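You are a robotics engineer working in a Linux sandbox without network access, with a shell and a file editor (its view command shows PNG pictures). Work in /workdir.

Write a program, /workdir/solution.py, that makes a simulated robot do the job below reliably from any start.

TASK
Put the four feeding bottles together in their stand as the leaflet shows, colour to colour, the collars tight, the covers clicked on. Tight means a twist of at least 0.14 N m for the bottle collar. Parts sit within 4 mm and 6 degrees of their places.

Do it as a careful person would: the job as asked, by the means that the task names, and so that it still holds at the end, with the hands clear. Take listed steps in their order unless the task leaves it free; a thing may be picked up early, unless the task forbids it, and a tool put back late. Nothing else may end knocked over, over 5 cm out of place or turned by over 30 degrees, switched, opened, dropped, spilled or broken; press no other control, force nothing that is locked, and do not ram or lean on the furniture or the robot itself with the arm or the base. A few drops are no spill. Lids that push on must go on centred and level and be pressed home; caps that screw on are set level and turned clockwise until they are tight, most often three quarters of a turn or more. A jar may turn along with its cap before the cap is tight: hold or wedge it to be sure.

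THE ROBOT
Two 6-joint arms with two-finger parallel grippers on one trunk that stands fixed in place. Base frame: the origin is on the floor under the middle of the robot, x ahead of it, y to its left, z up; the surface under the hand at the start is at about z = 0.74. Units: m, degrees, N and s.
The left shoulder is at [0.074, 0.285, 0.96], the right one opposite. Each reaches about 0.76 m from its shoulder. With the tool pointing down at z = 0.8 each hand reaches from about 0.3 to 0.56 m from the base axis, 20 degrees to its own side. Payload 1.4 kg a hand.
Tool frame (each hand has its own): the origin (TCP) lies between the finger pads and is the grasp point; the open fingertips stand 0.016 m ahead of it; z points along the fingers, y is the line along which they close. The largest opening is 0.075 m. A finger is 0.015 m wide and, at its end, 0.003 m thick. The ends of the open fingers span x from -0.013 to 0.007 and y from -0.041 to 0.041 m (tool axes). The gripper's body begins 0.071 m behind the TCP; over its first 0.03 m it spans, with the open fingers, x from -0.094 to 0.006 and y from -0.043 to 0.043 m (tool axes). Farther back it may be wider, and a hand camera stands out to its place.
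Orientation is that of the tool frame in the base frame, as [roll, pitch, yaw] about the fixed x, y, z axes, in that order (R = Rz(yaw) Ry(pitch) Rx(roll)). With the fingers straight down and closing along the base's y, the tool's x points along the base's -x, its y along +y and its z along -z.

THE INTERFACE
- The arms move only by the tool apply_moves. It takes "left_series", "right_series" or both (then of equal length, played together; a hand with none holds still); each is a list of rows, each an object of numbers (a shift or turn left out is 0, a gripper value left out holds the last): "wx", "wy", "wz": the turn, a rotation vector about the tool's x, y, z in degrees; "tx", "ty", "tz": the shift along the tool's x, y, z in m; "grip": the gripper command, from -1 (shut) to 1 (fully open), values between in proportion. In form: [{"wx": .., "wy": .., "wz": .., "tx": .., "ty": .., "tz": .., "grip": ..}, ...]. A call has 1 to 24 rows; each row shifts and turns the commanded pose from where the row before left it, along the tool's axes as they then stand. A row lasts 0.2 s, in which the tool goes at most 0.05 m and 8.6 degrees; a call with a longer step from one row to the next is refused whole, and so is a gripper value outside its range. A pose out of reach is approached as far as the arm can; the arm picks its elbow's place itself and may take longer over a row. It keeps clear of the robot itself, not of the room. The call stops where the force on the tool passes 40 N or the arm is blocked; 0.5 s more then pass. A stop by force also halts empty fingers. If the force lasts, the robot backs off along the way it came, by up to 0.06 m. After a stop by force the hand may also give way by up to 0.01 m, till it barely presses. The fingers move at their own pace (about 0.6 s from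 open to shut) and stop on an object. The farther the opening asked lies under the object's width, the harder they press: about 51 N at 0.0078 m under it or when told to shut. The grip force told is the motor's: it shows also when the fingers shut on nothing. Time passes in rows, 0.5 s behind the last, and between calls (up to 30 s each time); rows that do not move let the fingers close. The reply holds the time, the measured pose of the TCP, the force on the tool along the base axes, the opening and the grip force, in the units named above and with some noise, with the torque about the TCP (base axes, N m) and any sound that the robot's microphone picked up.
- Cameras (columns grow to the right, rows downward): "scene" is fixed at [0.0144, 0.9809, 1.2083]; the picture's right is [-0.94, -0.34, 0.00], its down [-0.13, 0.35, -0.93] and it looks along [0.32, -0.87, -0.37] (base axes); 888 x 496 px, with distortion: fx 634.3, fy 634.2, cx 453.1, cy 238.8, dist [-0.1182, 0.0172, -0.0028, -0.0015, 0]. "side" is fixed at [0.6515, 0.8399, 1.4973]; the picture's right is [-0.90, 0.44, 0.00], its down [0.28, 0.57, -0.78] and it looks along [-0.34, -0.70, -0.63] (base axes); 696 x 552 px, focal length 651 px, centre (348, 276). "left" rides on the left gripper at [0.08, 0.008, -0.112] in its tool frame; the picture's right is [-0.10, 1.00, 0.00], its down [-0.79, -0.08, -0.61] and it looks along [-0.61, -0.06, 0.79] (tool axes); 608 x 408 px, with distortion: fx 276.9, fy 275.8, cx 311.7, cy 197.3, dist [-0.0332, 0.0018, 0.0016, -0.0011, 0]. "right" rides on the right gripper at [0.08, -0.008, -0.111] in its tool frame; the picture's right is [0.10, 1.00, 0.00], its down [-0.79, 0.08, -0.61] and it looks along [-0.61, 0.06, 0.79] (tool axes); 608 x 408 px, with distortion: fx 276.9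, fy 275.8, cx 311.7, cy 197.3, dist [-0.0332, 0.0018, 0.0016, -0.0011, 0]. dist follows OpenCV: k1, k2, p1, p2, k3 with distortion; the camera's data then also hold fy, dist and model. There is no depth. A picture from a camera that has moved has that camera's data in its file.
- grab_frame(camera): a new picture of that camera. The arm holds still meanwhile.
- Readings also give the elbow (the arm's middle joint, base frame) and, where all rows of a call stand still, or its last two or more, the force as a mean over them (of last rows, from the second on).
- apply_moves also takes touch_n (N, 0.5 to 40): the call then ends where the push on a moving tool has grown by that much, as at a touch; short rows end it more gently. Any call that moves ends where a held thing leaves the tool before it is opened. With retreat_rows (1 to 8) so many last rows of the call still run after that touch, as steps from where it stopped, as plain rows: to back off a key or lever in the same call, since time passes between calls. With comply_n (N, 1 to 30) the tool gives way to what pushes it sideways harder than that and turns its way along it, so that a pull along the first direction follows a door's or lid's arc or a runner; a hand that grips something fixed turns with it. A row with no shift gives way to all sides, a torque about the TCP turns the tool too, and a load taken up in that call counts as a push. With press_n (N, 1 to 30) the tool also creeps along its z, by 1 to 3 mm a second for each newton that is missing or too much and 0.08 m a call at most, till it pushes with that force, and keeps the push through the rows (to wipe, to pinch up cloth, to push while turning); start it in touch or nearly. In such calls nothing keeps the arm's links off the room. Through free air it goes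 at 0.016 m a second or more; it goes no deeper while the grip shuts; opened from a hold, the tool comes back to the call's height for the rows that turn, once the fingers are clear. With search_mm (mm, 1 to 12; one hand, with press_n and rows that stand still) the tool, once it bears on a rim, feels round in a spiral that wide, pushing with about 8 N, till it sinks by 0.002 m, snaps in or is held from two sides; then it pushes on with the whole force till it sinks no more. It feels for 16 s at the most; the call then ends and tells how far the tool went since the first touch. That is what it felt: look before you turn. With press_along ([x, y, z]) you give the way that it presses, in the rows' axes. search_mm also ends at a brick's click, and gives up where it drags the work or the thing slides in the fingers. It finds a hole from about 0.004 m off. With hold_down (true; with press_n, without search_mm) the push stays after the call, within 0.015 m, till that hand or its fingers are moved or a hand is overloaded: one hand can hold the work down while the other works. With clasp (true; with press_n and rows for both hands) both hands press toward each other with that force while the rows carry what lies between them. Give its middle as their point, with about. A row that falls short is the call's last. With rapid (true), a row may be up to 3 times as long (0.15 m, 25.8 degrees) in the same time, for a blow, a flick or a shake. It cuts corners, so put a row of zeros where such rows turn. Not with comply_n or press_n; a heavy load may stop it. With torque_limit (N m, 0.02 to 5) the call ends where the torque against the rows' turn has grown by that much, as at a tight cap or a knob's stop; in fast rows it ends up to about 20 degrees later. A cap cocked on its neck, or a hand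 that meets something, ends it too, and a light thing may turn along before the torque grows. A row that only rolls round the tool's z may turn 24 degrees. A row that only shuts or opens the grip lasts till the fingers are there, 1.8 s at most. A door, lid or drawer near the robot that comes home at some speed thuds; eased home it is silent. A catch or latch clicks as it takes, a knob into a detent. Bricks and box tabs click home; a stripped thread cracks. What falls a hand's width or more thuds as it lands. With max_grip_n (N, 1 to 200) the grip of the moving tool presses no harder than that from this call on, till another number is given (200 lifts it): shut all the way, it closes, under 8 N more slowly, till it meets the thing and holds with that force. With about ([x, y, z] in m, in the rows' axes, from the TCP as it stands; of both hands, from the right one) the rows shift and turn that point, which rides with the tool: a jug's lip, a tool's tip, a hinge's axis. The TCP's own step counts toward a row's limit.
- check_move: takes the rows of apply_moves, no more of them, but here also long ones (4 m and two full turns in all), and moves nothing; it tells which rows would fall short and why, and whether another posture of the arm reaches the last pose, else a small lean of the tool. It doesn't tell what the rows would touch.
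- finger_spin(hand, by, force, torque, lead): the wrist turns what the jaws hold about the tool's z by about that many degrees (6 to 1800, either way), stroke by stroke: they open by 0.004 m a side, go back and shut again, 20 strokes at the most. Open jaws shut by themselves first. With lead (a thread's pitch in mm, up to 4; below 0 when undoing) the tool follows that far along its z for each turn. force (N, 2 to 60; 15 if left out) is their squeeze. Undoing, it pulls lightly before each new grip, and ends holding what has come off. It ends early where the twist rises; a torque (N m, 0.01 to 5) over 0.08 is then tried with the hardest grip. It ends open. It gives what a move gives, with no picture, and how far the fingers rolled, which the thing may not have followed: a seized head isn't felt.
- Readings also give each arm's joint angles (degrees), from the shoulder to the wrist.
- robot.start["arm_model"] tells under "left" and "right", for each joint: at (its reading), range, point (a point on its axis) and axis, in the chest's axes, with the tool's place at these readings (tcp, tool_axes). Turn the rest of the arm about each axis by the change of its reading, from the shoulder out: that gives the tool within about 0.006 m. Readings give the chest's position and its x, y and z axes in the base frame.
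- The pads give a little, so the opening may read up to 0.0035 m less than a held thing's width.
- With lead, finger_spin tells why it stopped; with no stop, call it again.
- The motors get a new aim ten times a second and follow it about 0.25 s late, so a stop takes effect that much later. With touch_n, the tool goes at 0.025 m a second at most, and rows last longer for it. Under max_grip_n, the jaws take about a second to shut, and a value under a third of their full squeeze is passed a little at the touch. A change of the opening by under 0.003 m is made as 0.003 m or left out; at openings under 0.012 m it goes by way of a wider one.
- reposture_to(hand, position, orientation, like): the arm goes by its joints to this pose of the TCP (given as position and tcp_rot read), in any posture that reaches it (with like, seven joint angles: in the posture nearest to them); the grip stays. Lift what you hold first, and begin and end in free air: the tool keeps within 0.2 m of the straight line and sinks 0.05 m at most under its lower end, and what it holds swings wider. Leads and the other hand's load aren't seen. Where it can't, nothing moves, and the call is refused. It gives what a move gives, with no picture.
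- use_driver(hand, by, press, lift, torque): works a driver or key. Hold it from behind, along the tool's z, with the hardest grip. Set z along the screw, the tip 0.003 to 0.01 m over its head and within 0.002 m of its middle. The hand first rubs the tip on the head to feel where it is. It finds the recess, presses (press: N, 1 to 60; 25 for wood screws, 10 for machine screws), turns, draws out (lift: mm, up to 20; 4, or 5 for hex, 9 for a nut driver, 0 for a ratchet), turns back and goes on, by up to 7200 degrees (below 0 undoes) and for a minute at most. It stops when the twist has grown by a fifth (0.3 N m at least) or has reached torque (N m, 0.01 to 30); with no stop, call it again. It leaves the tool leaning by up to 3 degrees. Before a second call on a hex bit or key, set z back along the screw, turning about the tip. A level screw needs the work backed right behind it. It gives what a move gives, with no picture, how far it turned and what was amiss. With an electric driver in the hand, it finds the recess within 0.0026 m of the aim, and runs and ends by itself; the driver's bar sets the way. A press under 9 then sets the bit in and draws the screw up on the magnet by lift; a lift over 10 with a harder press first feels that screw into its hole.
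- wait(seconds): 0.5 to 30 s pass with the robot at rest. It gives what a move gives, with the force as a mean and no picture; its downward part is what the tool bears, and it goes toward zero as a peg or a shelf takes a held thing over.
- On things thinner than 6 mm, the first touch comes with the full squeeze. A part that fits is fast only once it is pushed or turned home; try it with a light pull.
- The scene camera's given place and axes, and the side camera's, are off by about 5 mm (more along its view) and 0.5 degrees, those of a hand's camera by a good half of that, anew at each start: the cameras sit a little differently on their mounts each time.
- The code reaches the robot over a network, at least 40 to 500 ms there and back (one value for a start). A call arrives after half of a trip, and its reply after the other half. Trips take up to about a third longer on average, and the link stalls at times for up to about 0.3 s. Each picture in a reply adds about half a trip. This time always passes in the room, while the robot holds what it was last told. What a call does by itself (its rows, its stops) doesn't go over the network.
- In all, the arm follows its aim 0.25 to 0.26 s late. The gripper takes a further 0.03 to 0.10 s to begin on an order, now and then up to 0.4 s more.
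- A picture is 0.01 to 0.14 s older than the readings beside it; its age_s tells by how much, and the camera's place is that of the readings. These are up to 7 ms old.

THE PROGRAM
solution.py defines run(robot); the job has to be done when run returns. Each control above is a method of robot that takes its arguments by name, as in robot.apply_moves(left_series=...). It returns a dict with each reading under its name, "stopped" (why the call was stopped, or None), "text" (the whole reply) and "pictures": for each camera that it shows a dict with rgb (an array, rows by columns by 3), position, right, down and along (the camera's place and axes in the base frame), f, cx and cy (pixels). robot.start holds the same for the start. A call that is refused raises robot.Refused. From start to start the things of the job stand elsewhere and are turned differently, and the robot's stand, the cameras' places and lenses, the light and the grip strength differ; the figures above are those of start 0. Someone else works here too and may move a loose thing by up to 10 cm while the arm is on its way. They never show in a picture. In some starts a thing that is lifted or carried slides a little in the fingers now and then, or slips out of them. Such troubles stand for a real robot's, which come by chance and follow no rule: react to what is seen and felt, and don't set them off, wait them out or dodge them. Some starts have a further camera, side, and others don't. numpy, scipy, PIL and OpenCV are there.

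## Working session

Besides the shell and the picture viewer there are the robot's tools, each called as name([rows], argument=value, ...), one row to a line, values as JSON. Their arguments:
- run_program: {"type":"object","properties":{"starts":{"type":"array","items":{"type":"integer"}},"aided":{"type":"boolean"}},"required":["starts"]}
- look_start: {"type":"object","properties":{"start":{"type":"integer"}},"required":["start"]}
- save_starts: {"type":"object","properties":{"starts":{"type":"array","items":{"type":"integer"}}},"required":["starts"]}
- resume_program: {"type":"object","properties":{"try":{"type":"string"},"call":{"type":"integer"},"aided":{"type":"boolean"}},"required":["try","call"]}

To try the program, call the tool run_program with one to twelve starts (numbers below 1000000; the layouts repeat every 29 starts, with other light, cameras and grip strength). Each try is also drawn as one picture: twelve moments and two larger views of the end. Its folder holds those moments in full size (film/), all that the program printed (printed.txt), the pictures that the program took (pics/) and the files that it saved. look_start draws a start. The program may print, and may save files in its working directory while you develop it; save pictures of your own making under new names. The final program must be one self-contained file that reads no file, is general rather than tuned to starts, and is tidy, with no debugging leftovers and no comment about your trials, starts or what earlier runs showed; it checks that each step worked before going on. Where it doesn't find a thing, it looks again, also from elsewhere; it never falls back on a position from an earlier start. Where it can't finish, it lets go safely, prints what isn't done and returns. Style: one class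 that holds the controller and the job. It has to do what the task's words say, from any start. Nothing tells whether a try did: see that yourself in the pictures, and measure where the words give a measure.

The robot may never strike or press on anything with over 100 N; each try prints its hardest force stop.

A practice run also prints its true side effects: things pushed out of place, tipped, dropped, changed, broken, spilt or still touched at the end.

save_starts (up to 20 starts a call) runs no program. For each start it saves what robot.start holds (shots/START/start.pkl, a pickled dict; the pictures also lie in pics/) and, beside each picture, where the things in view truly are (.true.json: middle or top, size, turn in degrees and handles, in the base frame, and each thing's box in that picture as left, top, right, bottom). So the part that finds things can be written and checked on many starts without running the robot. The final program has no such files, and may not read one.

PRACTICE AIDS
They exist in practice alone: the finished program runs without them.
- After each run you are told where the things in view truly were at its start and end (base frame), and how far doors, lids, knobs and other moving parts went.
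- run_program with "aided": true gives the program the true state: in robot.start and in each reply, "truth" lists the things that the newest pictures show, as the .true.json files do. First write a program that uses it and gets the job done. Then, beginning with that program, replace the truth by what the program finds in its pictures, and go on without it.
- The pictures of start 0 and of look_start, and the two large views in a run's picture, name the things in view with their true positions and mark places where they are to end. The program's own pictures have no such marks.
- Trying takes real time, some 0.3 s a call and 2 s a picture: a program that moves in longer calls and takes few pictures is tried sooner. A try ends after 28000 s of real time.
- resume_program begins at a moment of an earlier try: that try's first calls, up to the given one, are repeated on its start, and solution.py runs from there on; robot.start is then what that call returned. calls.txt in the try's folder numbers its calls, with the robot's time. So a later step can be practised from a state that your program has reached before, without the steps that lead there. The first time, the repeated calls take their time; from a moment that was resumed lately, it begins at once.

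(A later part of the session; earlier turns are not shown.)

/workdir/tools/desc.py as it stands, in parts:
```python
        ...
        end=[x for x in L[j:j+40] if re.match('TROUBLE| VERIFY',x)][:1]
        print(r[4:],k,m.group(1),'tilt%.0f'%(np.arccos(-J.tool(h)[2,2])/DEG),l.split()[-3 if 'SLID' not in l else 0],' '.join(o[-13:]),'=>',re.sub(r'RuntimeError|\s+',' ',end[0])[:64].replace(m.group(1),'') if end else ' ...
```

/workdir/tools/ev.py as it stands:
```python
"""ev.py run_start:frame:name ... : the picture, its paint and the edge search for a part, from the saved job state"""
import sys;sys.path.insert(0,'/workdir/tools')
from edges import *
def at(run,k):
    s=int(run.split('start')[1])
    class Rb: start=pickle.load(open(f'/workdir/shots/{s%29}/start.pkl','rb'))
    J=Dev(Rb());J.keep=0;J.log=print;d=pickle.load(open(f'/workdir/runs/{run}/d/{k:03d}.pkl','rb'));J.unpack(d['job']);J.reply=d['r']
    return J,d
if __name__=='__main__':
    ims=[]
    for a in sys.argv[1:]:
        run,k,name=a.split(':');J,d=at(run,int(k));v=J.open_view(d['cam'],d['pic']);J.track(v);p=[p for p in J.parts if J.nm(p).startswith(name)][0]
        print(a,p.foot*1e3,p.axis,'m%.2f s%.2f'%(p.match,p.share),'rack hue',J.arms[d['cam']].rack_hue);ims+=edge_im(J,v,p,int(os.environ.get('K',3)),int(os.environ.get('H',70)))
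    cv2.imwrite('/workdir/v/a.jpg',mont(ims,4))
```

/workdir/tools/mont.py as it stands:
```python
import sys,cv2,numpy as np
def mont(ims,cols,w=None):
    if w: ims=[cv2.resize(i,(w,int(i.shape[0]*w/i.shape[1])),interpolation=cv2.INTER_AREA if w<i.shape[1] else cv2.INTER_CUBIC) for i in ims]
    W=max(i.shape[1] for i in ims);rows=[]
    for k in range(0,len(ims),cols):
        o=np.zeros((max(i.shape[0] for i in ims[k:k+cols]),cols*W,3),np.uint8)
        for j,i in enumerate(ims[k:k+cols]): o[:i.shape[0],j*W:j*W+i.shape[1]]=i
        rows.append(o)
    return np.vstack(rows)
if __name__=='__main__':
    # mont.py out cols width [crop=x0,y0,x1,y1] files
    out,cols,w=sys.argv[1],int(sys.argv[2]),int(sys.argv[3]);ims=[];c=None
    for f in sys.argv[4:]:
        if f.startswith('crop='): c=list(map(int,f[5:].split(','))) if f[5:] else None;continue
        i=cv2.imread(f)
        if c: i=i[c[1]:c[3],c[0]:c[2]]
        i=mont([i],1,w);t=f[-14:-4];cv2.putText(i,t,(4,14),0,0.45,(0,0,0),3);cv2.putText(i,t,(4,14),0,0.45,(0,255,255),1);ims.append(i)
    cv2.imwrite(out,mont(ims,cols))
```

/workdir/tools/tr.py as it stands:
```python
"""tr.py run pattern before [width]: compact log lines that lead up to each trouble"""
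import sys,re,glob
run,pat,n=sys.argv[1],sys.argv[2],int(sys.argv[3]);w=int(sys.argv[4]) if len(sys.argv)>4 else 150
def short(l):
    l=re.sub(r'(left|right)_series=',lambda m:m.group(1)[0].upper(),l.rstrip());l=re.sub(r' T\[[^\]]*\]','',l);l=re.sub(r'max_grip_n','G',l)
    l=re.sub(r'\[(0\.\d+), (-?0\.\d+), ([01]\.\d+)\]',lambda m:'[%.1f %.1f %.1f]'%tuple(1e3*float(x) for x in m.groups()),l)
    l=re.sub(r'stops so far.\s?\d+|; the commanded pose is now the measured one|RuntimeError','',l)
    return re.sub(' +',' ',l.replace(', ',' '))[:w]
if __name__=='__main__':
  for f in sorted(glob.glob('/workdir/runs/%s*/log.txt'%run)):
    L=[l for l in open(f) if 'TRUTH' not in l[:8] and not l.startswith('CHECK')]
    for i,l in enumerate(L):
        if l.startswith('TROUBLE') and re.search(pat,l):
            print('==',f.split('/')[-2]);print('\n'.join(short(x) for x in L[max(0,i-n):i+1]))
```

View /workdir/v/a.jpg

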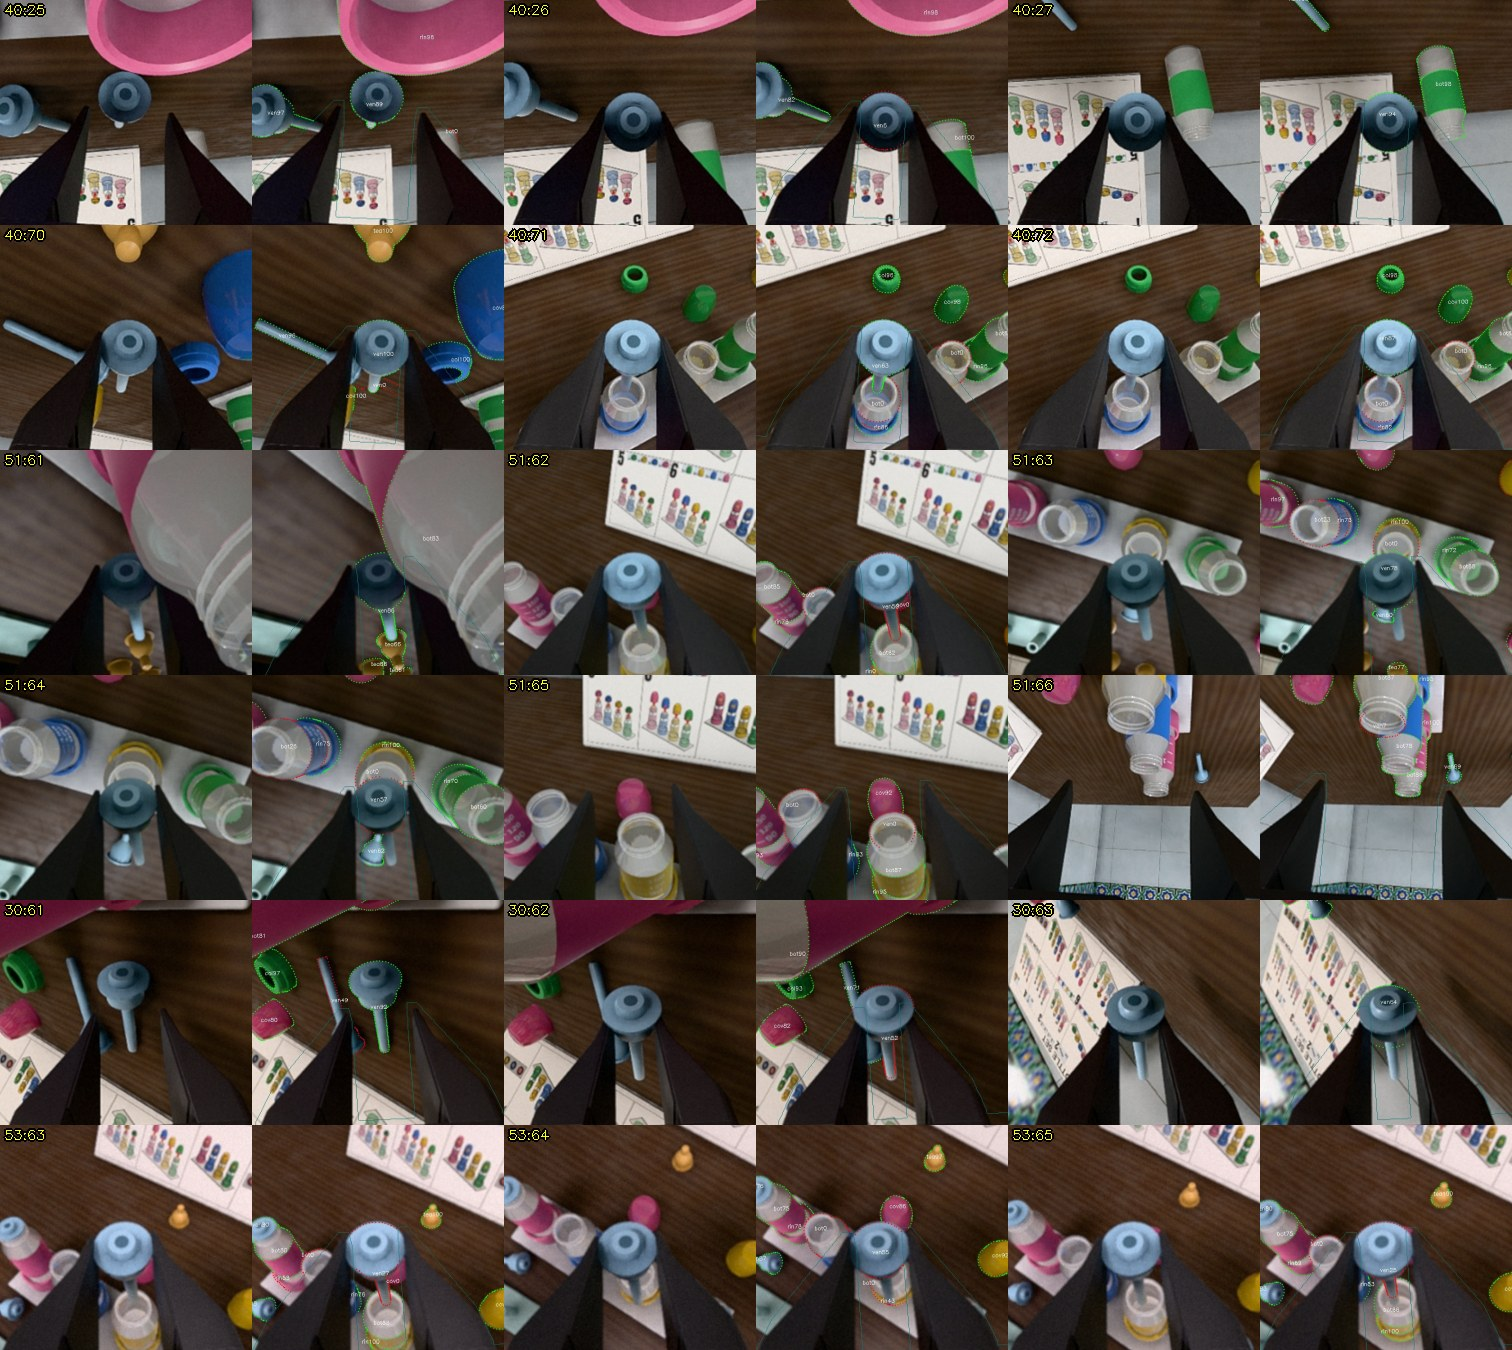

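```bash
cd /workdir; cat tools/edges.py; H=90 K=2 python3 tools/ev.py 028_start55:176:cover2 028_start55:269:cover2 028_start50:117:teat3 028_start53:197:collar3
```

```text
"""helpers: replay a run up to a frame; draw the edge search for a part"""
import sys;sys.path.insert(0,'/workdir/lib');sys.path.insert(0,'/workdir/tools')
from dev import *
from mont import mont
os.chdir('/tmp')
def edge_im(J,v,p,k=5,half=60):
    line,sh=J.visible_outline(v,p);off,w=find_edges(v,line,p.paint,2,bool(p.hand));close=(w>0)&(np.abs(off)<1.2)
    c=project(v,J.middle(v,p)).astype(int);x0,y0=np.clip(c-half,0,v.size-2*half);out=[]
    for src in (np.clip(v.rgb,0,255).astype(np.uint8)[...,::-1],cv2.cvtColor((v.paint[p.paint]*255).astype(np.uint8),8)):
        im=cv2.resize(src[y0:y0+2*half,x0:x0+2*half],None,fx=k,fy=k,interpolation=cv2.INTER_CUBIC)
        for u,ww,cl,pa in zip(line.pixels,w,close,line.painted):
            cv2.circle(im,tuple(np.round((u-[x0,y0]+.5)*k-.5).astype(int)),3 if pa else 1,(0,255,0) if cl else (0,160,255) if ww>0 else (0,0,255),-1)
        out.append(im)
    return out
def frames(run,s,last):
    class Rb: start=pickle.load(open(f'/workdir/shots/{s%29}/start.pkl','rb'))
    J=Dev(Rb());J.keep=0
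    for k,f in enumerate(sorted(glob.glob(f'/workdir/runs/{run}_start{s}/d/*.pkl'))[:last+1]):
        d=pickle.load(open(f,'rb'));J.reply=d['r'];v=J.open_view(d['cam'],d['pic']);J.track(v);J.discover(v);yield k,J,v
028_start55:176:cover2 [12.84  0.   27.21] [-0.43  0.   -0.9 ] m0.30 s0.64 rack hue 174.92673
028_start55:269:cover2 [12.75 -0.78 27.73] [-0.43  0.   -0.9 ] m0.37 s0.65 rack hue 174.92673
028_start50:117:teat3 [12.39  0.   19.8 ] [-0.64  0.   -0.76] m0.22 s0.74 rack hue 189.92172
028_start53:197:collar3 [ 6.8   0.   16.25] [-0.7   0.   -0.72] m0.32 s0.74 rack hue 172.33052
```

View /workdir/v/a.jpg

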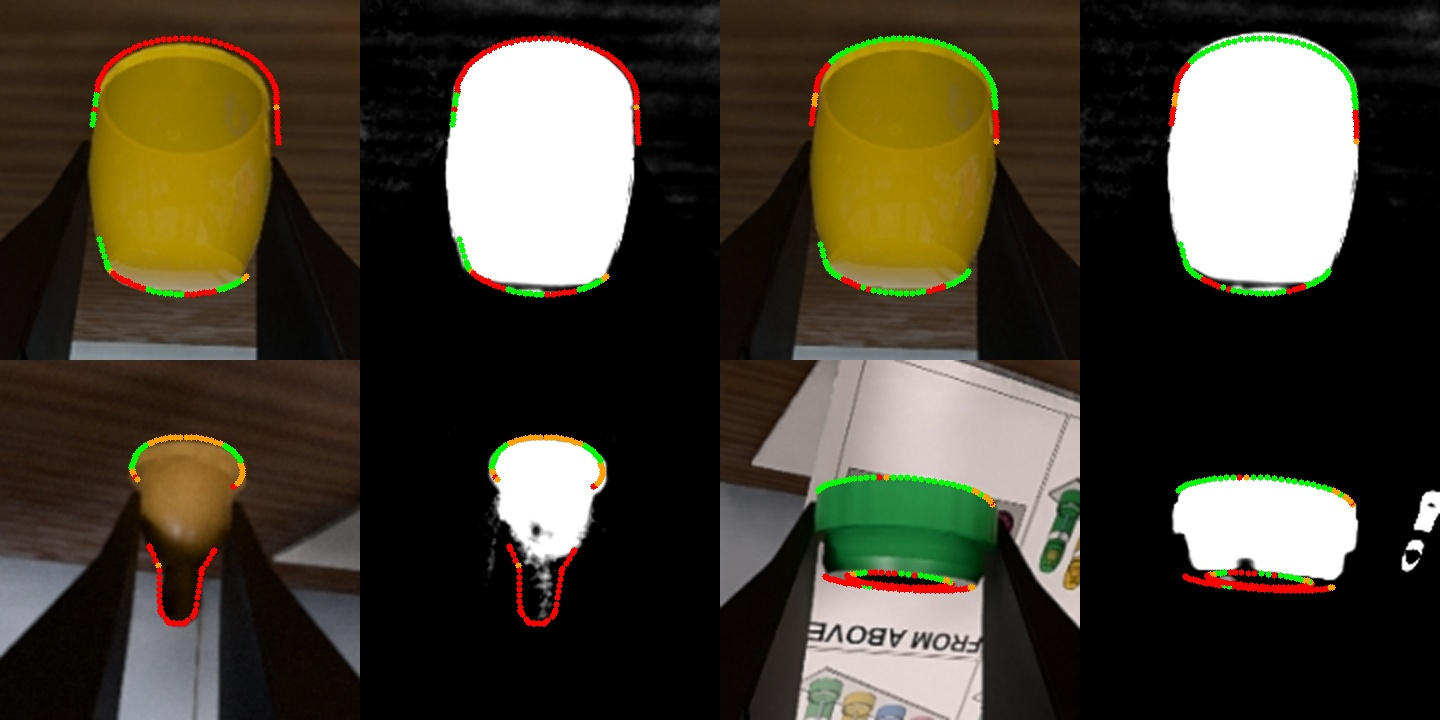

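```bash
cd /workdir; for s in 41 37 35; do echo == $s; grep -nE "^STEP cover|^ PLAN.*cover|^ HOLD cover|^TROUBLE cover|^ LETGO cover|^ VERIFY cover" runs/028_start$s/log.txt | sed -E 's/ +/ /g; s/RuntimeError//' | cut -c1-135 | awk '/STEP/{b=""} {b=b"\n"$0} /TROUBLE/{print b; b=""}' | head -60; done; cat tools/why.py
```

```text
== 41

1224:STEP cover3g ring green setbacks 0 t 1484 cpu 175 [ 509.78 -387.85 739.79] [0. 0. 1.]
1225: PLAN 4.5 cover3g right h20 z [ 0.81 -0.14 -0.57] lean 55 None cpu 0.6
1238: HOLD cover3g [18.4 0.04 18.66] [-80.62 -0.06 -59.17] m0.96 s0.69 g46.4
1239:TROUBLE cover3g ('the hand cannot put it there') ['bring', 'put']

1262:STEP cover3g ring green setbacks 1 t 1517 cpu 177 [ 497.44 -375.78 739.82] [0. 0. 1.]
1263: PLAN 4.6 cover3g right h20 z [ 0.81 -0.14 -0.57] lean 55 None cpu 0.7
1275: HOLD cover3g [15.73 0.04 20.1 ] [-80.1 0.04 -59.87] m0.98 s0.68 g46.2
1276:TROUBLE cover3g ('the hand cannot put it there') ['bring', 'put']

1300:STEP cover3g ring green setbacks 2 t 1546 cpu 179 [ 499.13 -376.49 739.79] [0. 0. 1.]
1301: PLAN 4.5 cover3g right h20 z [ 0.81 -0.14 -0.57] lean 55 None cpu 0.6
1313: HOLD cover3g [17.5 0.11 20.01] [-80.91 -0.19 -58.77] m0.97 s0.68 g46.4
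1314:TROUBLE cover3g ('the hand cannot put it there') ['bring', 'put']
== 37

1280:STEP cover0p ring pink setbacks 0 t 1926 cpu 226 [ 558. -388.69 740.04] [0. 0. 1.]
1281: PLAN 5.0 cover0p right h20 z [ 0.81 -0.14 -0.57] lean 55 None cpu 0.5
1295: HOLD cover0p [17.54 0.1 20.92] [-80.82 -0.21 -58.89] m0.79 s0.68 g46.1
1296:TROUBLE cover0p ('the hand cannot put it there') ['bring', 'put']

1321:STEP cover0p ring pink setbacks 1 t 1974 cpu 228 [ 540.7 -382.82 740. ] [0. 0. 1.]
1322: PLAN 5.0 cover0p right h20 z [ 0.81 -0.14 -0.57] lean 55 None cpu 0.6
1333: HOLD cover0p [19.39 0.12 19.31] [-81.38 -0.08 -58.11] m0.94 s0.69 g46.4
1334:TROUBLE cover0p ('the hand cannot put it there') ['bring', 'put']

1362:STEP cover0p ring pink setbacks 2 t 2014 cpu 230 [ 541.41 -383.09 740.06] [0. 0. 1.]
1363: PLAN 5.0 cover0p right h20 z [ 0.81 -0.14 -0.57] lean 55 None cpu 0.5
1378: HOLD cover0p [17.24 0.2 20.38] [-80.77 -0.36 -58.95] m0.95 s0.68 g46.4
1379:TROUBLE cover0p ('the hand cannot put it there') ['bring', 'put']

1523:STEP cover2y ring yellow setbacks 0 t 2220 cpu 242 [ 795.96 -338.34 740.04] [0. 0. 1.]
1524: PLAN 10.4 cover2y right h36 z [ 0.89 0. -0.46] lean 62 (array([ 0.42, -0.02, 0.74]), array([0., 0., 1.])) cpu 4.3
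1535:TROUBLE cover2y ('the fingers have missed it') ['bring', 'pick']

1541:STEP cover2y ring yellow setbacks 1 t 2248 cpu 247 [ 797.13 -336.34 740.04] [0. 0. 1.]
1545:TROUBLE cover2y ('no hand can get it to its place') ['bring']

1550:STEP cover2y ring yellow setbacks 2 t 2256 cpu 248 [ 814.56 -337.66 740.01] [0. 0. 1.]
1552:TROUBLE cover2y ('no hand can get it to its place') ['bring']

1557:STEP cover0p ring pink setbacks 3 t 2261 cpu 248 [ 541.29 -380.17 740.2 ] [0. 0. 1.]
1558: PLAN 5.3 cover0p right h20 z [ 0.56 -0.1 -0.82] lean 35 (array([ 0.42, -0.26, 0.74]), array([0., 0., 1.])) cpu 0.8
1562:TROUBLE cover0p ('it is not where it was') ['bring', 'pick']

1664:STEP cover2y ring yellow setbacks 3 t 2400 cpu 259 [ 814.52 -339.69 739.95] [0. 0. 1.]
1666:TROUBLE cover2y ('no hand can get it to its place') ['bring']

1670:STEP cover2y ring yellow setbacks 4 t 2404 cpu 259 [ 814.52 -339.69 739.95] [0. 0. 1.]
1672:TROUBLE cover2y ('no hand can get it to its place') ['bring']

1676:STEP cover2y ring yellow setbacks 5 t 2407 cpu 259 [ 814.52 -339.69 739.95] [0. 0. 1.]
1678:TROUBLE cover2y ('no hand can get it to its place') ['bring']

1682:STEP cover2y ring yellow setbacks 6 t 2410 cpu 259 [ 814.52 -339.69 739.95] [0. 0. 1.]
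1684:TROUBLE cover2y ('no hand can get it to its place') ['bring']

1688:STEP cover2y ring yellow setbacks 7 t 2414 cpu 260 [ 814.52 -339.69 739.95] [0. 0. 1.]
1690:TROUBLE cover2y ('no hand can get it to its place') ['bring']

1694:STEP cover2y ring yellow setbacks 8 t 2417 cpu 260 [ 814.52 -339.69 739.95] [0. 0. 1.]
1696:TROUBLE cover2y ('no hand can get it to its place') ['bring']
== 35

1506:STEP cover1b ring blue setbacks 0 t 2059 cpu 189 [ 510.85 -452.91 739.83] [0. 0. 1.]
1507: PLAN 4.7 cover1b right h20 z [ 0.77 -0.28 -0.57] lean 55 None cpu 0.5
1520: HOLD cover1b [16.24 0.32 19.86] [-78.44 0.24 -62.02] m0.91 s0.65 g46.5
1521:TROUBLE cover1b ('the hand cannot put it there') ['bring', 'put']

1544:STEP cover1b ring blue setbacks 1 t 2096 cpu 191 [ 515.4 -422.8 739.78] [0. 0. 1.]
1545: PLAN 4.8 cover1b right h20 z [ 0.77 -0.28 -0.57] lean 55 None cpu 0.6
1556: HOLD cover1b [18.41 0.29 18.88] [-80.68 0.6 -59.08] m0.95 s0.67 g46.5
1559: HOLD cover1b [21.64 0.23 19.57] [-81.64 0.72 -57.74] m0.78 s0.72 g46.2 SLID [ 3.04 -0.04 0.96] 1
1562:TROUBLE cover1b ('the right hand does not get to its place') ['bring', 'put', 'settle']

1585:STEP cover1b ring blue setbacks 2 t 2137 cpu 195 [400.13 117.12 736.81] [0.04 0.09 1. ]
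1591: PLAN 2.5 cover1b left h20 z [ 0.52 -0.21 -0.83] lean 35 None cpu 1.4
1602: HOLD cover1b [13.71 0.21 27.39] [-58.22 0.14 -81.3 ] m0.86 s0.69 g46.8 SLID [-1. 0.24 2.29] 1
1605: HOLD cover1b [13.61 0.17 26.75] [-58.67 -0.21 -80.98] m0.76 s0.69 g46.8
1609: HOLD cover1b [14.38 0.1 26.18] [-61.36 0.09 -78.96] m0.61 s0.57 g47.9
1625: LETGO cover1b [ 2.7 -0.96 2.21] [-2.5 -0.46 99.97]
1634: VERIFY cover1b [ 1.08 -0.52 -0.25] [ 3.47 8.12 99.61] m0.56 s0.77
1656: VERIFY cover1b [ 1.04 -0.58 -0.27] [ 3.76 8.39 99.58] m0.36 s0.78
1657:TROUBLE cover1b ('the cover does not sit in its place') ['click', 'verify', 'verify']

1662:STEP cover2y ring yellow setbacks 0 t 2251 cpu 204 [ 402.42 -521.7 740.08] [0. 0. 1.]
1663: PLAN 3.1 cover2y right h20 z [ 0.64 -0.37 -0.68] lean 47 None cpu 0.5
1676: HOLD cover2y [ 9.23 0.41 26.95] [-63. 0.4 -77.65] m0.88 s0.68 g46.8 SLID [-5.89 0.49 3.46] 9
1677:TROUBLE cover2y ('the hand cannot put it there') ['bring', 'put']

1704:STEP cover2y ring yellow setbacks 1 t 2293 cpu 207 [ 396.64 -512.21 740.05] [0. 0. 1.]
1705: PLAN 3.1 cover2y right h20 z [ 0.74 0. -0.68] lean 47 None cpu 0.5
1717: HOLD cover2y [15.16 0.11 20.95] [-74.78 1.2 -66.39] m0.51 s0.68 g46.8
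1720: HOLD cover2y [16.06 0.58 29.92] [-66.31 0.09 -74.85] m0.91 s0.70 g46.8 SLID [2.6 0.24 7.27] 7
1721:TROUBLE cover2y ('the hand cannot put it there') ['bring', 'put']

1749:STEP cover2y ring yellow setbacks 2 t 2341 cpu 213 [396.98 -34.38 739.96] [0. 0. 1.]
1750: PLAN 2.7 cover2y left h20 z [ 0.43 -0.52 -0.74] lean 42 None cpu 1.4
1764: HOLD cover2y [12.67 -0.12 24.92] [-63.95 0.76 -76.88] m0.54 s0.68 g46.8
1767: HOLD cover2y [11.69 -0.14 26.27] [-62.77 0.9 -77.84] m0.89 s0.65 g46.8
1771: HOLD cover2y [11.85 -0.31 27.06] [-62.07 1.1 -78.39] m0.91 s0.57 g47.9
1785:TROUBLE cover2y ('it does not go down on its place') ['bring', 'put']

1865:STEP cover1b ring blue setbacks 3 t 2484 cpu 225 [600.63 138.93 865.92] [0.14 0.18 0.97]
1866: PLAN 3.2 cover1b left h20 z [ 0.54 0.4 -0.74] lean 55 None cpu 0.7
1871:TROUBLE cover1b ('it is not where it was') ['bring', 'pick']
"""why.py run start name : why a part can't be picked (after the earlier kinds are fitted)"""
import sys;sys.path.insert(0,'/workdir/lib');sys.path.insert(0,'/workdir/tools')
from dev import *
os.chdir('/tmp')
def load(run,s,ck=None):
    class Rb: start=pickle.load(open('/workdir/shots/%d/start.pkl'%(s%29),'rb'));Refused=KeyError
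    J=Dev(Rb());J.keep=0;J.log=lambda *a:None
    f=f'/workdir/runs/{run}_start{s}/ck_{ck}.pkl' if ck else sorted(glob.glob(f'/workdir/runs/{run}_start{s}/ck_*.pkl'),key=os.path.getmtime)[0]
    J.unpack(pickle.load(open(f,'rb')));J.surveyed=True
    if J.work_area is None: feet=np.array([p.foot for p in J.parts if p.known]);J.work_area=feet.min(0)+.04,feet.max(0)
    if J.parts[4].ring is None or not ck:
        J.share_out()
        for p in J.parts: p.setbacks=0
    return J
def limiter(J,hand,q,gap,skip=()):
    c,r=J.balls(hand,q[None],gap);c=c[0];R={'table':c[:,2]-TABLE+.003}
    for n,(kind,foot,axis) in [(J.nm(p),(p.kind,p.foot,p.axis)) for p in J.parts if p.known and not any(p is o for o in skip)]+[('post%d'%i,p) for i,p in enumerate(J.posts)]:
        o=c-foot;al=o@axis;out=norm(o-al[:,None]*axis)
        R[n]=np.min([outside_by(np.stack([out-ra,np.maximum(s-al,al-e)],-1)) for ra,s,e in HULLS[kind]],0)
    for n,b in {**J.boxes,'stand':J.stand()}.items(): R[n]=from_box(c,*b)
    n=min(R,key=lambda n:(R[n]-r).min());return n,(R[n]-r).argmin()
def why(J,hand,poses,ways,gap,skip=()):
    P=poses.reshape(-1,4,4);W=np.broadcast_to(ways,poses.shape[:-2]+(3,)).reshape(-1,3);ok=P[:,2,2]<.2;P=P[ok];W=W[ok]
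    q=J.solve(hand,shifted(P[:,None],np.array([[0],[.2],[.55],[1]])*W[:,None]));m=np.minimum(q-JOINT_LOW,JOINT_HIGH-q)
    m0=m[:,0].min(1);mm=m.min((1,2));i=mm.argmax()
    o='  %s at-grip ok %d, with way %d (best margin %.0f joint %d)'%(hand,(m0>1.5*DEG).sum(),(mm>1.5*DEG).sum(),mm[i]/DEG,m[i].min(0).argmin())
    ok=mm>1.5*DEG
    if ok.any():
        room=np.array([J.clearance(hand,q[ok,k],parked(other_hand(hand)),gap,skip=skip) for k in range(4)]);i=room.min(0).argmax();k=room[:,i].argmin()
        o+=' best room %.1f at stage %d %s z %s'%(room[k,i]*1e3,k,limiter(J,hand,q[ok][i,k],gap,skip),P[ok][i,:3,2])
    print(o)
def whypart(J,p):
    print(J.nm(p),p.foot*1e3,p.axis,'ring',p.ring.foot*1e3)
    for g in GRIPS[p.kind]:
        print(' grip',g.height);poses=poses_round(p.foot+g.height*p.axis,p.axis,LEANS,PINCH+[0,0,g.short])
        for h in SIDE: why(J,h,poses,-STANDOFF*poses[...,:3,2],g.opening)
    g=GRIPS[p.kind][0];print(' fit');poses=poses_round(J.seat(p)[0]+g.height*UP,UP,LEANS,PINCH)
    for h in SIDE: why(J,h,poses,HANDLING[p.kind].pauses[0]*UP,g.opening,[p])
if __name__=='__main__':
    J=load(sys.argv[1],int(sys.argv[2]))
    while p:=J.next_part():
        if p.lost: p.setbacks=99;continue
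        seat=J.seat(p)[0]
        if J.plan(p,seat).cost==np.inf: whypart(J,p)
        J.set_part(p,seat,UP,.001,.01);p.fitted=p.done=True
```

```bash
cd /workdir; python3 tools/tr.py 028_start35 "cover does not sit" 24 170 | cut -c1-170; python3 tools/tr.py 028_start55 "cover does not sit" 24 170;  python3 tools/tr.py 028_start37 "cover2y.*missed" 12 170
```

```text
== 028_start35
 look 256 #1354 left rinp93 rinb65 riny100 botp86 botb43 boty37 teay78 teay100 colp95 colb84 coly76 colg78 covp59 covb56
 VERIFY cover1b [ 1.08 -0.52 -0.25] [ 3.47 8.12 99.61] m0.56 s0.77
 #1355 2210.5 L1 G=20 [538.7 79.8 920.5] [177.6 -54.0 47.3] F[4.3 -6.4 -0.1] g0.0/43
 #1356 2216.1 L23 [587.0 128.8 978.9] [-177.7 33.2 -178.8] F[-9.5 3.0 -3.5] g0.0/43
 look 257 #1357 left boty75 botg92 teay75 teay90 colp100 colb52 coly80 colg91 covp50 covb30
 #1358 2218.4 L3 [584.3 130.2 942.6] [-178.6 32.6 -179.0] F[1.8 0.0 0.1] g0.0/43
 #1359 2219.4 L1 [586.6 128.9 949.3] [-178.4 33.4 -178.9] F[0.3 -0.2 -0.7] g0.0/43
 #1360 2220.4 L1 [585.0 130.4 945.6] [-178.5 33.2 -178.9] F[-0.1 0.1 -1.2] g0.0/43
 #1361 2221.6 L2 [588.6 127.2 941.4] [-178.1 34.0 -178.8] F[2.3 -1.5 3.7] g0.0/43
 #1362 2223.4 L5 [584.4 129.7 937.8] [-178.4 32.9 -179.2] F[-6.6 2.8 7.2] g0.0/43
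 #1363 2225.2 L5 [583.1 129.8 934.4] [-178.3 32.2 -179.3] F[-2.3 0.8 17.9] g0.0/43
 #1364 2226.8 L4 [581.5 130.2 927.1] [-178.6 31.4 -179.5] F[-1.5 -0.2 25.3] g0.0/43 heard: snap heard=snap
 #1365 2228.8 L6 [585.6 131.1 939.5] [-178.1 33.3 -179.0] F[-7.7 3.1 -1.6] g0.0/44
 #1366 2230.2 L3 [584.2 133.0 979.8] [-177.9 33.0 -178.8] F[-2.3 0.6 -0.4] g0.0/43
 #1367 2231.6 L1 G=200 [584.6 133.3 976.5] [-178.2 32.8 -179.3] F[300.0 -600.0 500.0] g60.5/0
 #1368 2234.4 L9 [573.5 158.1 960.7] [-179.1 40.7 120.9] F[-6.1 0.1 -1.8] g60.5/0
 look 258 #1369 left riny100 ring100 botb80 boty84 botg92 teay100 colb84 coly78 colg96 covp70 covb26
 #1370 2237.6 L7 [563.9 129.6 963.1] [-178.4 40.2 166.0] F[5.0 -1.6 1.7] g60.5/0
 look 259 #1371 left riny72 ring100 botb44 boty76 botg93 teay87 teay90 colp100 colb91 coly82 colg94 covp43 covb14
 #1372 2244.0 L23 [537.6 77.5 905.4] [177.7 -64.0 47.0] F[-0.7 0.1 0.2] g60.5/0
 look 260 #1373 left rinp100 rinb76 riny100 botp74 botb53 teay77 teay80 colp100 colb90 coly83 colg83 covp60 covb34
 #1374 2245.9 L1 [537.4 79.1 902.4] [178.5 -63.7 46.3] F[-0.2 0.9 -0.8] g60.5/0
 look 261 #1375 left rinp100 rinb69 riny100 botp75 botb55 teay68 teay77 colp96 colb96 coly80 colg88 covp54 covb36
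 VERIFY cover1b [ 1.04 -0.58 -0.27] [ 3.76 8.39 99.58] m0.36 s0.78
TROUBLE cover1b ('the cover does not sit in its place') ['click' 'verify' 'verify']
== 028_start55
 look 210 #1064 right rinp95 rinb96 riny84 ring100 botp84 botb45 boty88 botg94 teay95 colp95 colb68 coly86 colg100 covp87 covb53 covg67
 VERIFY cover1b [-0.17 0.5 -0.31] [ 2.15 0.56 99.98] m0.54 s0.79
 #1065 1474.5 R1 G=20 [501.5 -91.9 949.0] [179.3 18.7 -150.0] F[-2.4 -1.4 -0.8] g0.0/21
 #1066 1475.8 R3 [496.0 -94.8 979.3] [179.0 21.0 -159.6] F[1.0 0.3 -0.3] g0.0/21
 look 211 #1067 right rinp95 rinb90 riny100 ring100 botp89 botb42 boty78 botg96 teay94 colp90 colb64 coly84 colg100 covp88 covb60 covg43
 #1068 1477.5 R3 [495.8 -93.1 948.4] [178.8 21.2 -160.0] F[3.5 2.0 1.4] g0.0/21
 #1069 1478.7 R3 [496.2 -93.7 942.3] [178.8 21.2 -160.1] F[1.4 1.2 1.0] g0.0/21
 #1070 1480.1 R4 [494.8 -93.0 939.3] [179.1 21.2 -159.6] F[-3.9 -2.5 5.8] g0.0/21
 #1071 1481.5 R4 [494.7 -93.2 937.4] [179.1 21.0 -159.5] F[-0.1 0.3 17.3] g0.0/22
 #1072 1482.9 R4 [492.8 -94.4 932.7] [179.7 20.3 -159.4] F[0.0 0.2 22.9] g0.0/21 heard: snap heard=snap
 #1073 1484.6 R6 [495.5 -93.3 940.7] [179.1 21.7 -159.6] F[1.6 0.7 0.3] g0.0/21
 #1074 1485.8 R3 [495.3 -94.2 980.1] [179.3 21.3 -159.6] F[3.2 1.9 1.1] g0.0/21
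 #1075 1487.0 R1 G=200 [494.2 -95.0 976.9] [179.4 21.0 -159.3] F[-1.3 -0.6 0.3] g59.9/0
 #1076 1488.9 R6 [467.7 -73.8 962.5] [178.7 39.8 164.5] F[3.1 2.4 1.6] g59.9/0
 look 212 #1077 right rinp90 botp80 botb86 teay97 colp100 colb100 coly100 covp85 covb31 covy93
 #1078 1492.3 R11 [474.8 -118.2 964.5] [179.9 41.4 -119.1] F[-4.3 0.2 -1.8] g59.9/0
 look 213 #1079 right riny80 ring100 botb80 boty81 botg89 teay86 colb100 coly89 colg100 covp86 covb39 covg68
 #1080 1497.2 R18 [217.9 -518.9 1019.3] [-179.9 9.6 125.0] F[600.0 -500.0 200.0] g59.9/0
 #1081 1501.8 L20 [472.5 -71.7 960.7] [-179.0 38.9 134.2] F[-2.0 1.2 -0.8] g60.0/0
 look 214 #1082 left rinp100 botp77 botb75 colp100 colb100 covp66 covb72 covy96
 #1083 1507.2 L20 [219.4 519.3 1022.0] [179.8 9.9 -124.6] F[1.7 3.2 1.8] g60.0/0
 #1084 1510.8 R15 [488.6 -89.5 968.6] [178.7 21.3 -149.8] F[-1.5 -1.1 -0.1] g59.9/0
 look 215 #1085 right rinp88 rinb94 riny92 ring100 botp88 botb36 boty85 botg94 teay97 colp92 colb83 coly83 colg100 covp82 covb8 covg68
 VERIFY cover1b [-2.15 1.14 -2.34] [ 9.3 -12.05 98.83] m0.08 s0.79
TROUBLE cover1b ('the cover does not sit in its place') ['click' 'verify' 'verify']
== 028_start37
STEP cover2y ring yellow setbacks 0 t 2220 cpu 242 [ 795.96 -338.34 740.04] [0. 0. 1.]
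 PLAN 10.4 cover2y right h36 z [ 0.89 0. -0.46] lean 62 (array([ 0.42 -0.02 0.74]) array([0. 0. 1.])) cpu 4.3
 #1251 2226.7 R1 G=200 [506.7 -80.6 968.7] [-176.6 28.5 168.8] F[600.0 200.0 200.0] g54.4/0
 #1252 2230.1 R12 [750.7 -337.1 839.0] [-175.1 60.1 -174.8] F[-2.4 -0.2 0.9] g54.4/0
 look 235 #1253 right covy86
 #1254 2232.5 R4 [759.5 -334.4 804.3] [-175.2 59.4 -174.8] F[-4.1 0.1 1.6] g54.4/0
 #1255 2233.7 R1 [761.6 -334.2 801.0] [-175.3 60.0 -175.0] F[-11.7 -0.3 2.3] g54.4/0
 look 236 #1256 right covy62
 #1257 2235.7 R2 [772.7 -332.5 781.7] [-175.1 59.6 -174.8] F[-1.8 -0.6 0.7] g54.4/0
 #1258 2236.9 R1 [775.1 -332.6 780.0] [-175.2 59.9 -174.9] F[2.8 -0.5 0.6] g54.4/0
 #1259 2238.0 R1 [772.8 -332.3 776.0] [-175.9 59.8 -175.6] F[9.5 -0.5 -3.1] g54.4/0
 #1260 2242.4 R1 G=10 [773.4 -331.4 776.9] [-175.8 60.0 -175.4] F[-0.2 -0.2 0.1] g0.0/35
TROUBLE cover2y ('the fingers have missed it') ['bring' 'pick']
```

```bash
cd /workdir; H=70 K=2 python3 tools/ev.py 028_start35:256:cover1 028_start35:258:cover1 028_start35:259:cover1 028_start35:261:cover1 028_start55:210:cover1 028_start55:212:cover1 028_start55:213:cover1 028_start55:215:cover1 028_start37:236:cover2 028_start37:237:cover2
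```

```text
028_start35:256:cover1 [593.09 128.09 869.86] [0.03 0.08 1.  ] m0.56 s0.77 rack hue 149.86407
028_start35:258:cover1 [594.84 127.84 869.85] [0.04 0.08 1.  ] m0.26 s0.76 rack hue 149.86407
028_start35:259:cover1 [594.46 127.31 869.85] [0.04 0.08 1.  ] m0.14 s0.76 rack hue 149.86407
028_start35:261:cover1 [594.31 127.57 869.85] [0.04 0.08 1.  ] m0.36 s0.78 rack hue 149.86407
028_start55:210:cover1 [503.88 -94.79 869.95] [0.02 0.01 1.  ] m0.54 s0.79 rack hue 174.92673
028_start55:212:cover1 [503.65 -94.21 869.79] [ 0.03 -0.    1.  ] m0.31 s0.75 rack hue 174.92673
028_start55:213:cover1 [504.07 -94.45 869.81] [ 0.03 -0.    1.  ] m0.39 s0.78 rack hue 174.92673
028_start55:215:cover1 [502.01 -94.12 867.9 ] [ 0.09 -0.12  0.99] m0.08 s0.79 rack hue 174.92673
028_start37:236:cover2 [ 797.13 -336.34  740.04] [0. 0. 1.] m0.63 s1.00 rack hue 178.5721
028_start37:237:cover2 [ 797.13 -336.34  740.04] [0. 0. 1.] m0.14 s1.00 rack hue 178.5721
```

View /workdir/v/a.jpg

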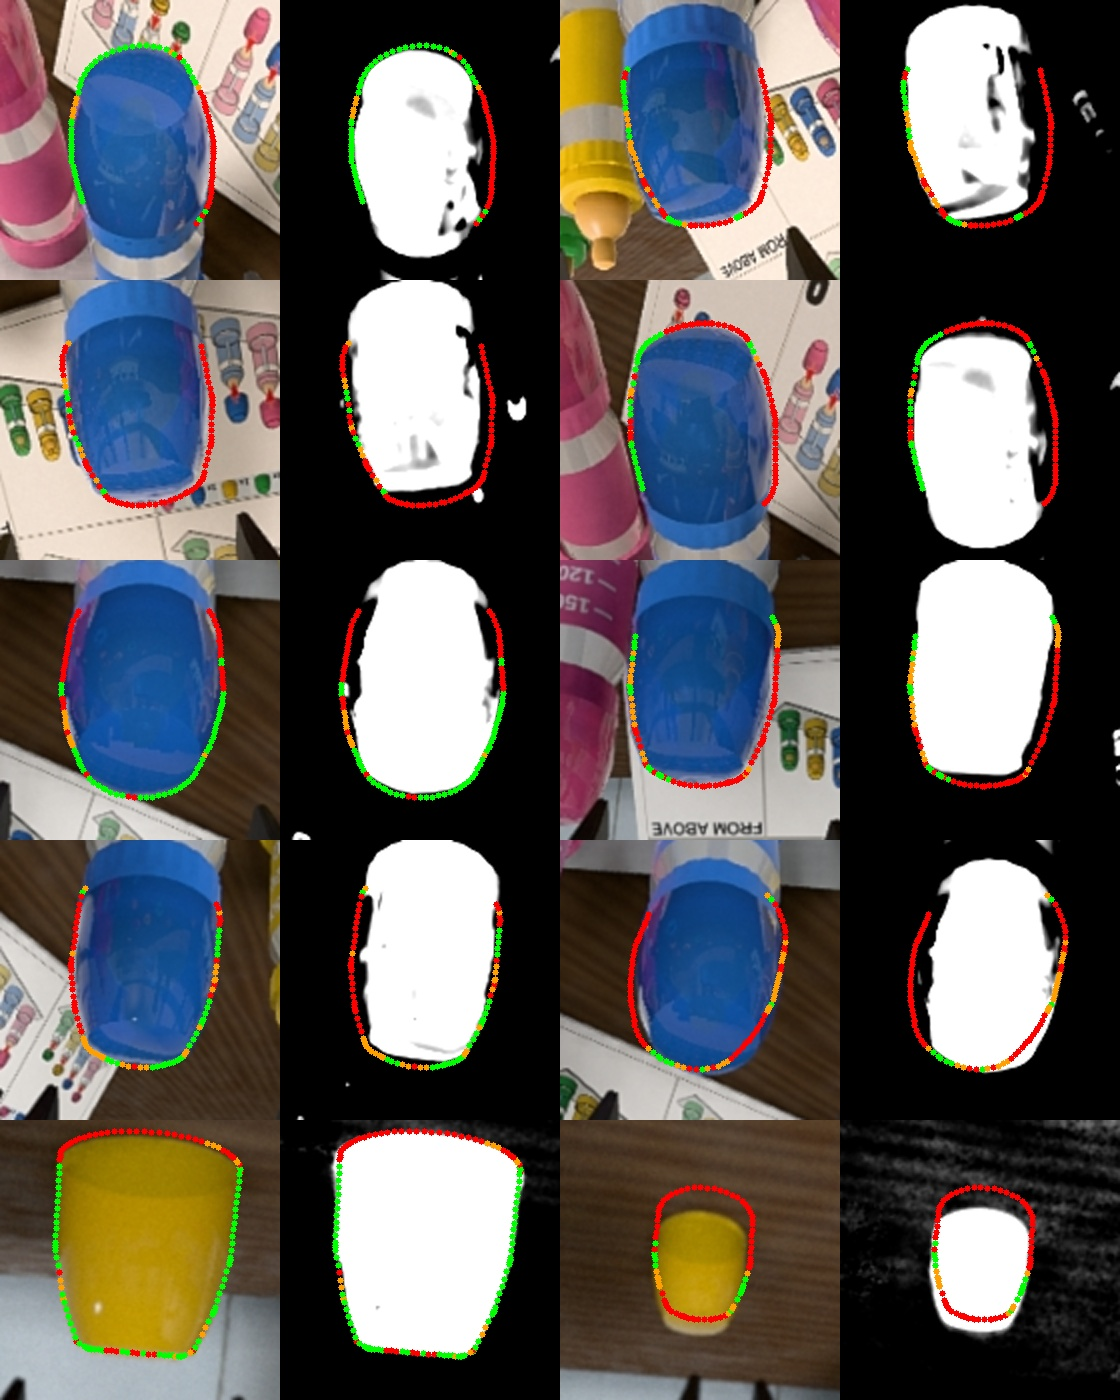

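```bash
cd /workdir; for s in 35 37 41 40 51 30 55 50 53; do grep -E "LOST:|FOUND:" runs/028_start$s/log.txt | sed -E 's/ +/ /g; s/ look ([0-9]+) #[0-9]+ (l|r)[^A-Z]*/ \1 /' | tr '\n' ';' | sed "s/^/$s: /" | cut -c1-900; echo; done;  python3 tools/tr.py 028_start51 "42 N" 14 170;  python3 tools/tr.py 028_start30 "missed" 12 170
```

```text
35:  81 LOST:teat1y[429. 327. 740.]; 90 FOUND:teat1y[587. 219. 877.]; 272 FOUND:cover1b[600. 139. 866.]; 273 LOST:cover1b[600. 139. 866.]; 294 FOUND:cover1b[601. 139. 866.]; 295 LOST:cover1b[601. 139. 866.];

37:  27 FOUND:vent3p[381. 167. 752.]; 167 FOUND:collar0p[417. -27. 740.]; 237 FOUND:cover2y[ 815. -338. 740.]; 238 LOST:cover2y[ 815. -338. 740.]; 239 LOST:cover0p[ 585. -389. 779.] FOUND:cover2y[ 814. -339. 740.]; 240 FOUND:cover0p[ 541. -381. 740.];

41:  45 FOUND:bottle3g[355. 410. 769.];

40:  29 LOST:vent0p[366. 105. 751.]; 32 FOUND:vent0p[507. -7. 748.]; 33 LOST:vent0p[509. -5. 746.]; 37 FOUND:vent0p[ 480. -369. 747.]; 76 FOUND:vent1p[411. 60. 954.]; 78 LOST:vent1p[637. 241. 747.]; 81 FOUND:vent1p[365. 105. 764.]; 95 LOST:vent0p[ 477. -298. 778.]; 102 FOUND:vent0p[ 288. -169. 747.]; 132 FOUND:vent1p[ 246. -177. 745.]; 159 LOST:teat3y[ 341. -249. 740.]; 162 FOUND:teat3y[ 465. -176. 876.]; 176 LOST:teat0y[461. 291. 740.]; 192 FOUND:teat0y[463. 90. 877.];

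51:  56 LOST:vent1p[326. 63. 744.]; 58 FOUND:vent1p[326. 63. 744.]; 72 FOUND:vent1p[372. 13. 771.]; 96 LOST:vent0p[557. 277. 745.]; 97 FOUND:vent0p[481. 313. 745.];

30:  73 LOST:collar3g[ 540. -112. 740.]; 82 FOUND:collar3g[ 540. -112. 740.]; 84 FOUND:vent1p[514. 2. 744.]; 135 LOST:cover1b[ 393. -484. 740.]; 137 FOUND:cover1b[ 364. -436. 738.];

55:  216 FOUND:cover1b[498. -96. 869.]; 229 LOST:cover1b[ 325. -225. 740.]; 232 FOUND:cover1b[ 382. -172. 769.];

50:  29 FOUND:vent2p[308. 308. 748.] FOUND:vent3p[351. 196. 750.];

53:  124 FOUND:teat1y[508. 156. 729.];

== 028_start51
 #406 727.3 L1 G=200 [427.1 -101.6 929.3] [-57.8 84.2 -60.5] F[-0.9 0.5 -0.5] g47.1/0
 #407 733.0 L24 [243.7 262.7 834.0] [-160.6 -6.2 138.7] F[600.0 200.0 900.0] g47.1/0
 look 104 #408 left venp84 teay64 teay77
 #409 735.3 L4 [234.3 254.7 799.4] [-160.7 -6.2 138.5] F[1.6 1.1 -0.3] g47.1/0
 #410 736.4 L1 [233.5 253.5 794.6] [-160.8 -5.4 138.8] F[3.8 0.8 -0.6] g47.1/0
 look 105 #411 left venp83 teay9 teay35
 #412 738.2 L2 [228.0 250.5 778.8] [-160.8 -5.6 138.9] F[1.1 2.2 7.6] g47.1/0
 #413 739.3 L1 [228.9 250.4 778.1] [-160.8 -5.6 139.0] F[0.7 4.4 13.0] g47.1/0
 #414 740.3 L1 [229.0 250.0 777.7] [-160.9 -5.9 138.9] F[3.1 5.7 16.6] g47.1/0
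 #415 741.5 L1 [227.5 249.9 777.2] [-160.8 -6.3 138.7] F[6.7 6.2 21.1] g47.1/0
 #416 742.5 L1 [226.6 250.0 777.0] [-160.7 -6.6 138.7] F[5.9 7.3 26.0] g47.1/0
 #417 743.4 L1 [226.5 249.9 776.7] [-160.7 -6.5 138.7] F[7.7 7.8 29.9] g47.1/0
 #418 744.4 L1 [225.9 249.7 775.7] [-160.7 -6.5 138.7] F[7.4 10.3 33.7] g47.1/0
 #419 745.6 L1 [222.2 252.7 781.4] [-160.3 -7.8 138.4] F[0.1 0.0 2.2] g47.1/0 the hardest at 42 N stopped in row 1 (left hand): the force on the tool passed its limit at 
TROUBLE vent3p ('the left arm was stopped: stopped in row 1 (left hand): the force on the tool passed its limit at 42 N (the readings are from after the stop)') ['bring' 
== 028_start30
 PLAN 10.5 vent1p right h80 z [ 0.19 0.77 -0.6 ] lean 100 (array([ 0.42 -0.44 0.74]) array([0.7 0.7 0.14])) cpu 2.4
 #337 665.1 L18 [219.3 518.6 1020.4] [-179.5 10.1 -124.4] F[-1.5 -2.0 -2.9] g47.3/0
 #338 666.5 R1 G=200 [220.8 -519.5 1022.3] [-180.0 10.3 124.8] F[0.0 200.0 400.0] g38.4/0
 #339 671.8 R21 [590.2 -63.9 814.3] [127.2 18.1 178.7] F[-3.3 0.1 -0.3] g38.4/0
 look 82 #340 right venp87 colg96 covp54 FOUND:collar3g[ 540. -112. 740.]
 #341 674.4 R4 [588.4 -37.5 790.9] [127.5 18.3 178.9] F[2.5 0.3 -0.5] g38.4/0
 #342 675.5 R1 [586.7 -36.8 787.7] [127.7 18.0 179.3] F[-3.5 -1.1 -0.1] g38.4/0
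 look 83 #343 right venp83 colg78
 #344 678.0 R2 [584.9 -16.7 774.1] [127.5 18.0 179.6] F[-10.2 -3.5 2.7] g38.4/0
 #345 679.2 R1 [584.8 -16.7 772.3] [127.5 17.9 179.6] F[-9.4 -2.8 1.8] g38.4/0
 #346 680.4 R1 [584.7 -15.0 772.2] [127.4 17.9 179.6] F[-5.3 -1.5 1.5] g38.4/0
 #347 683.2 R1 G=20 [584.1 -14.9 771.2] [127.5 17.5 179.5] F[-10.5 -3.1 2.4] g0.0/0
TROUBLE vent1p ('the fingers have missed it') ['bring' 'pick']
```

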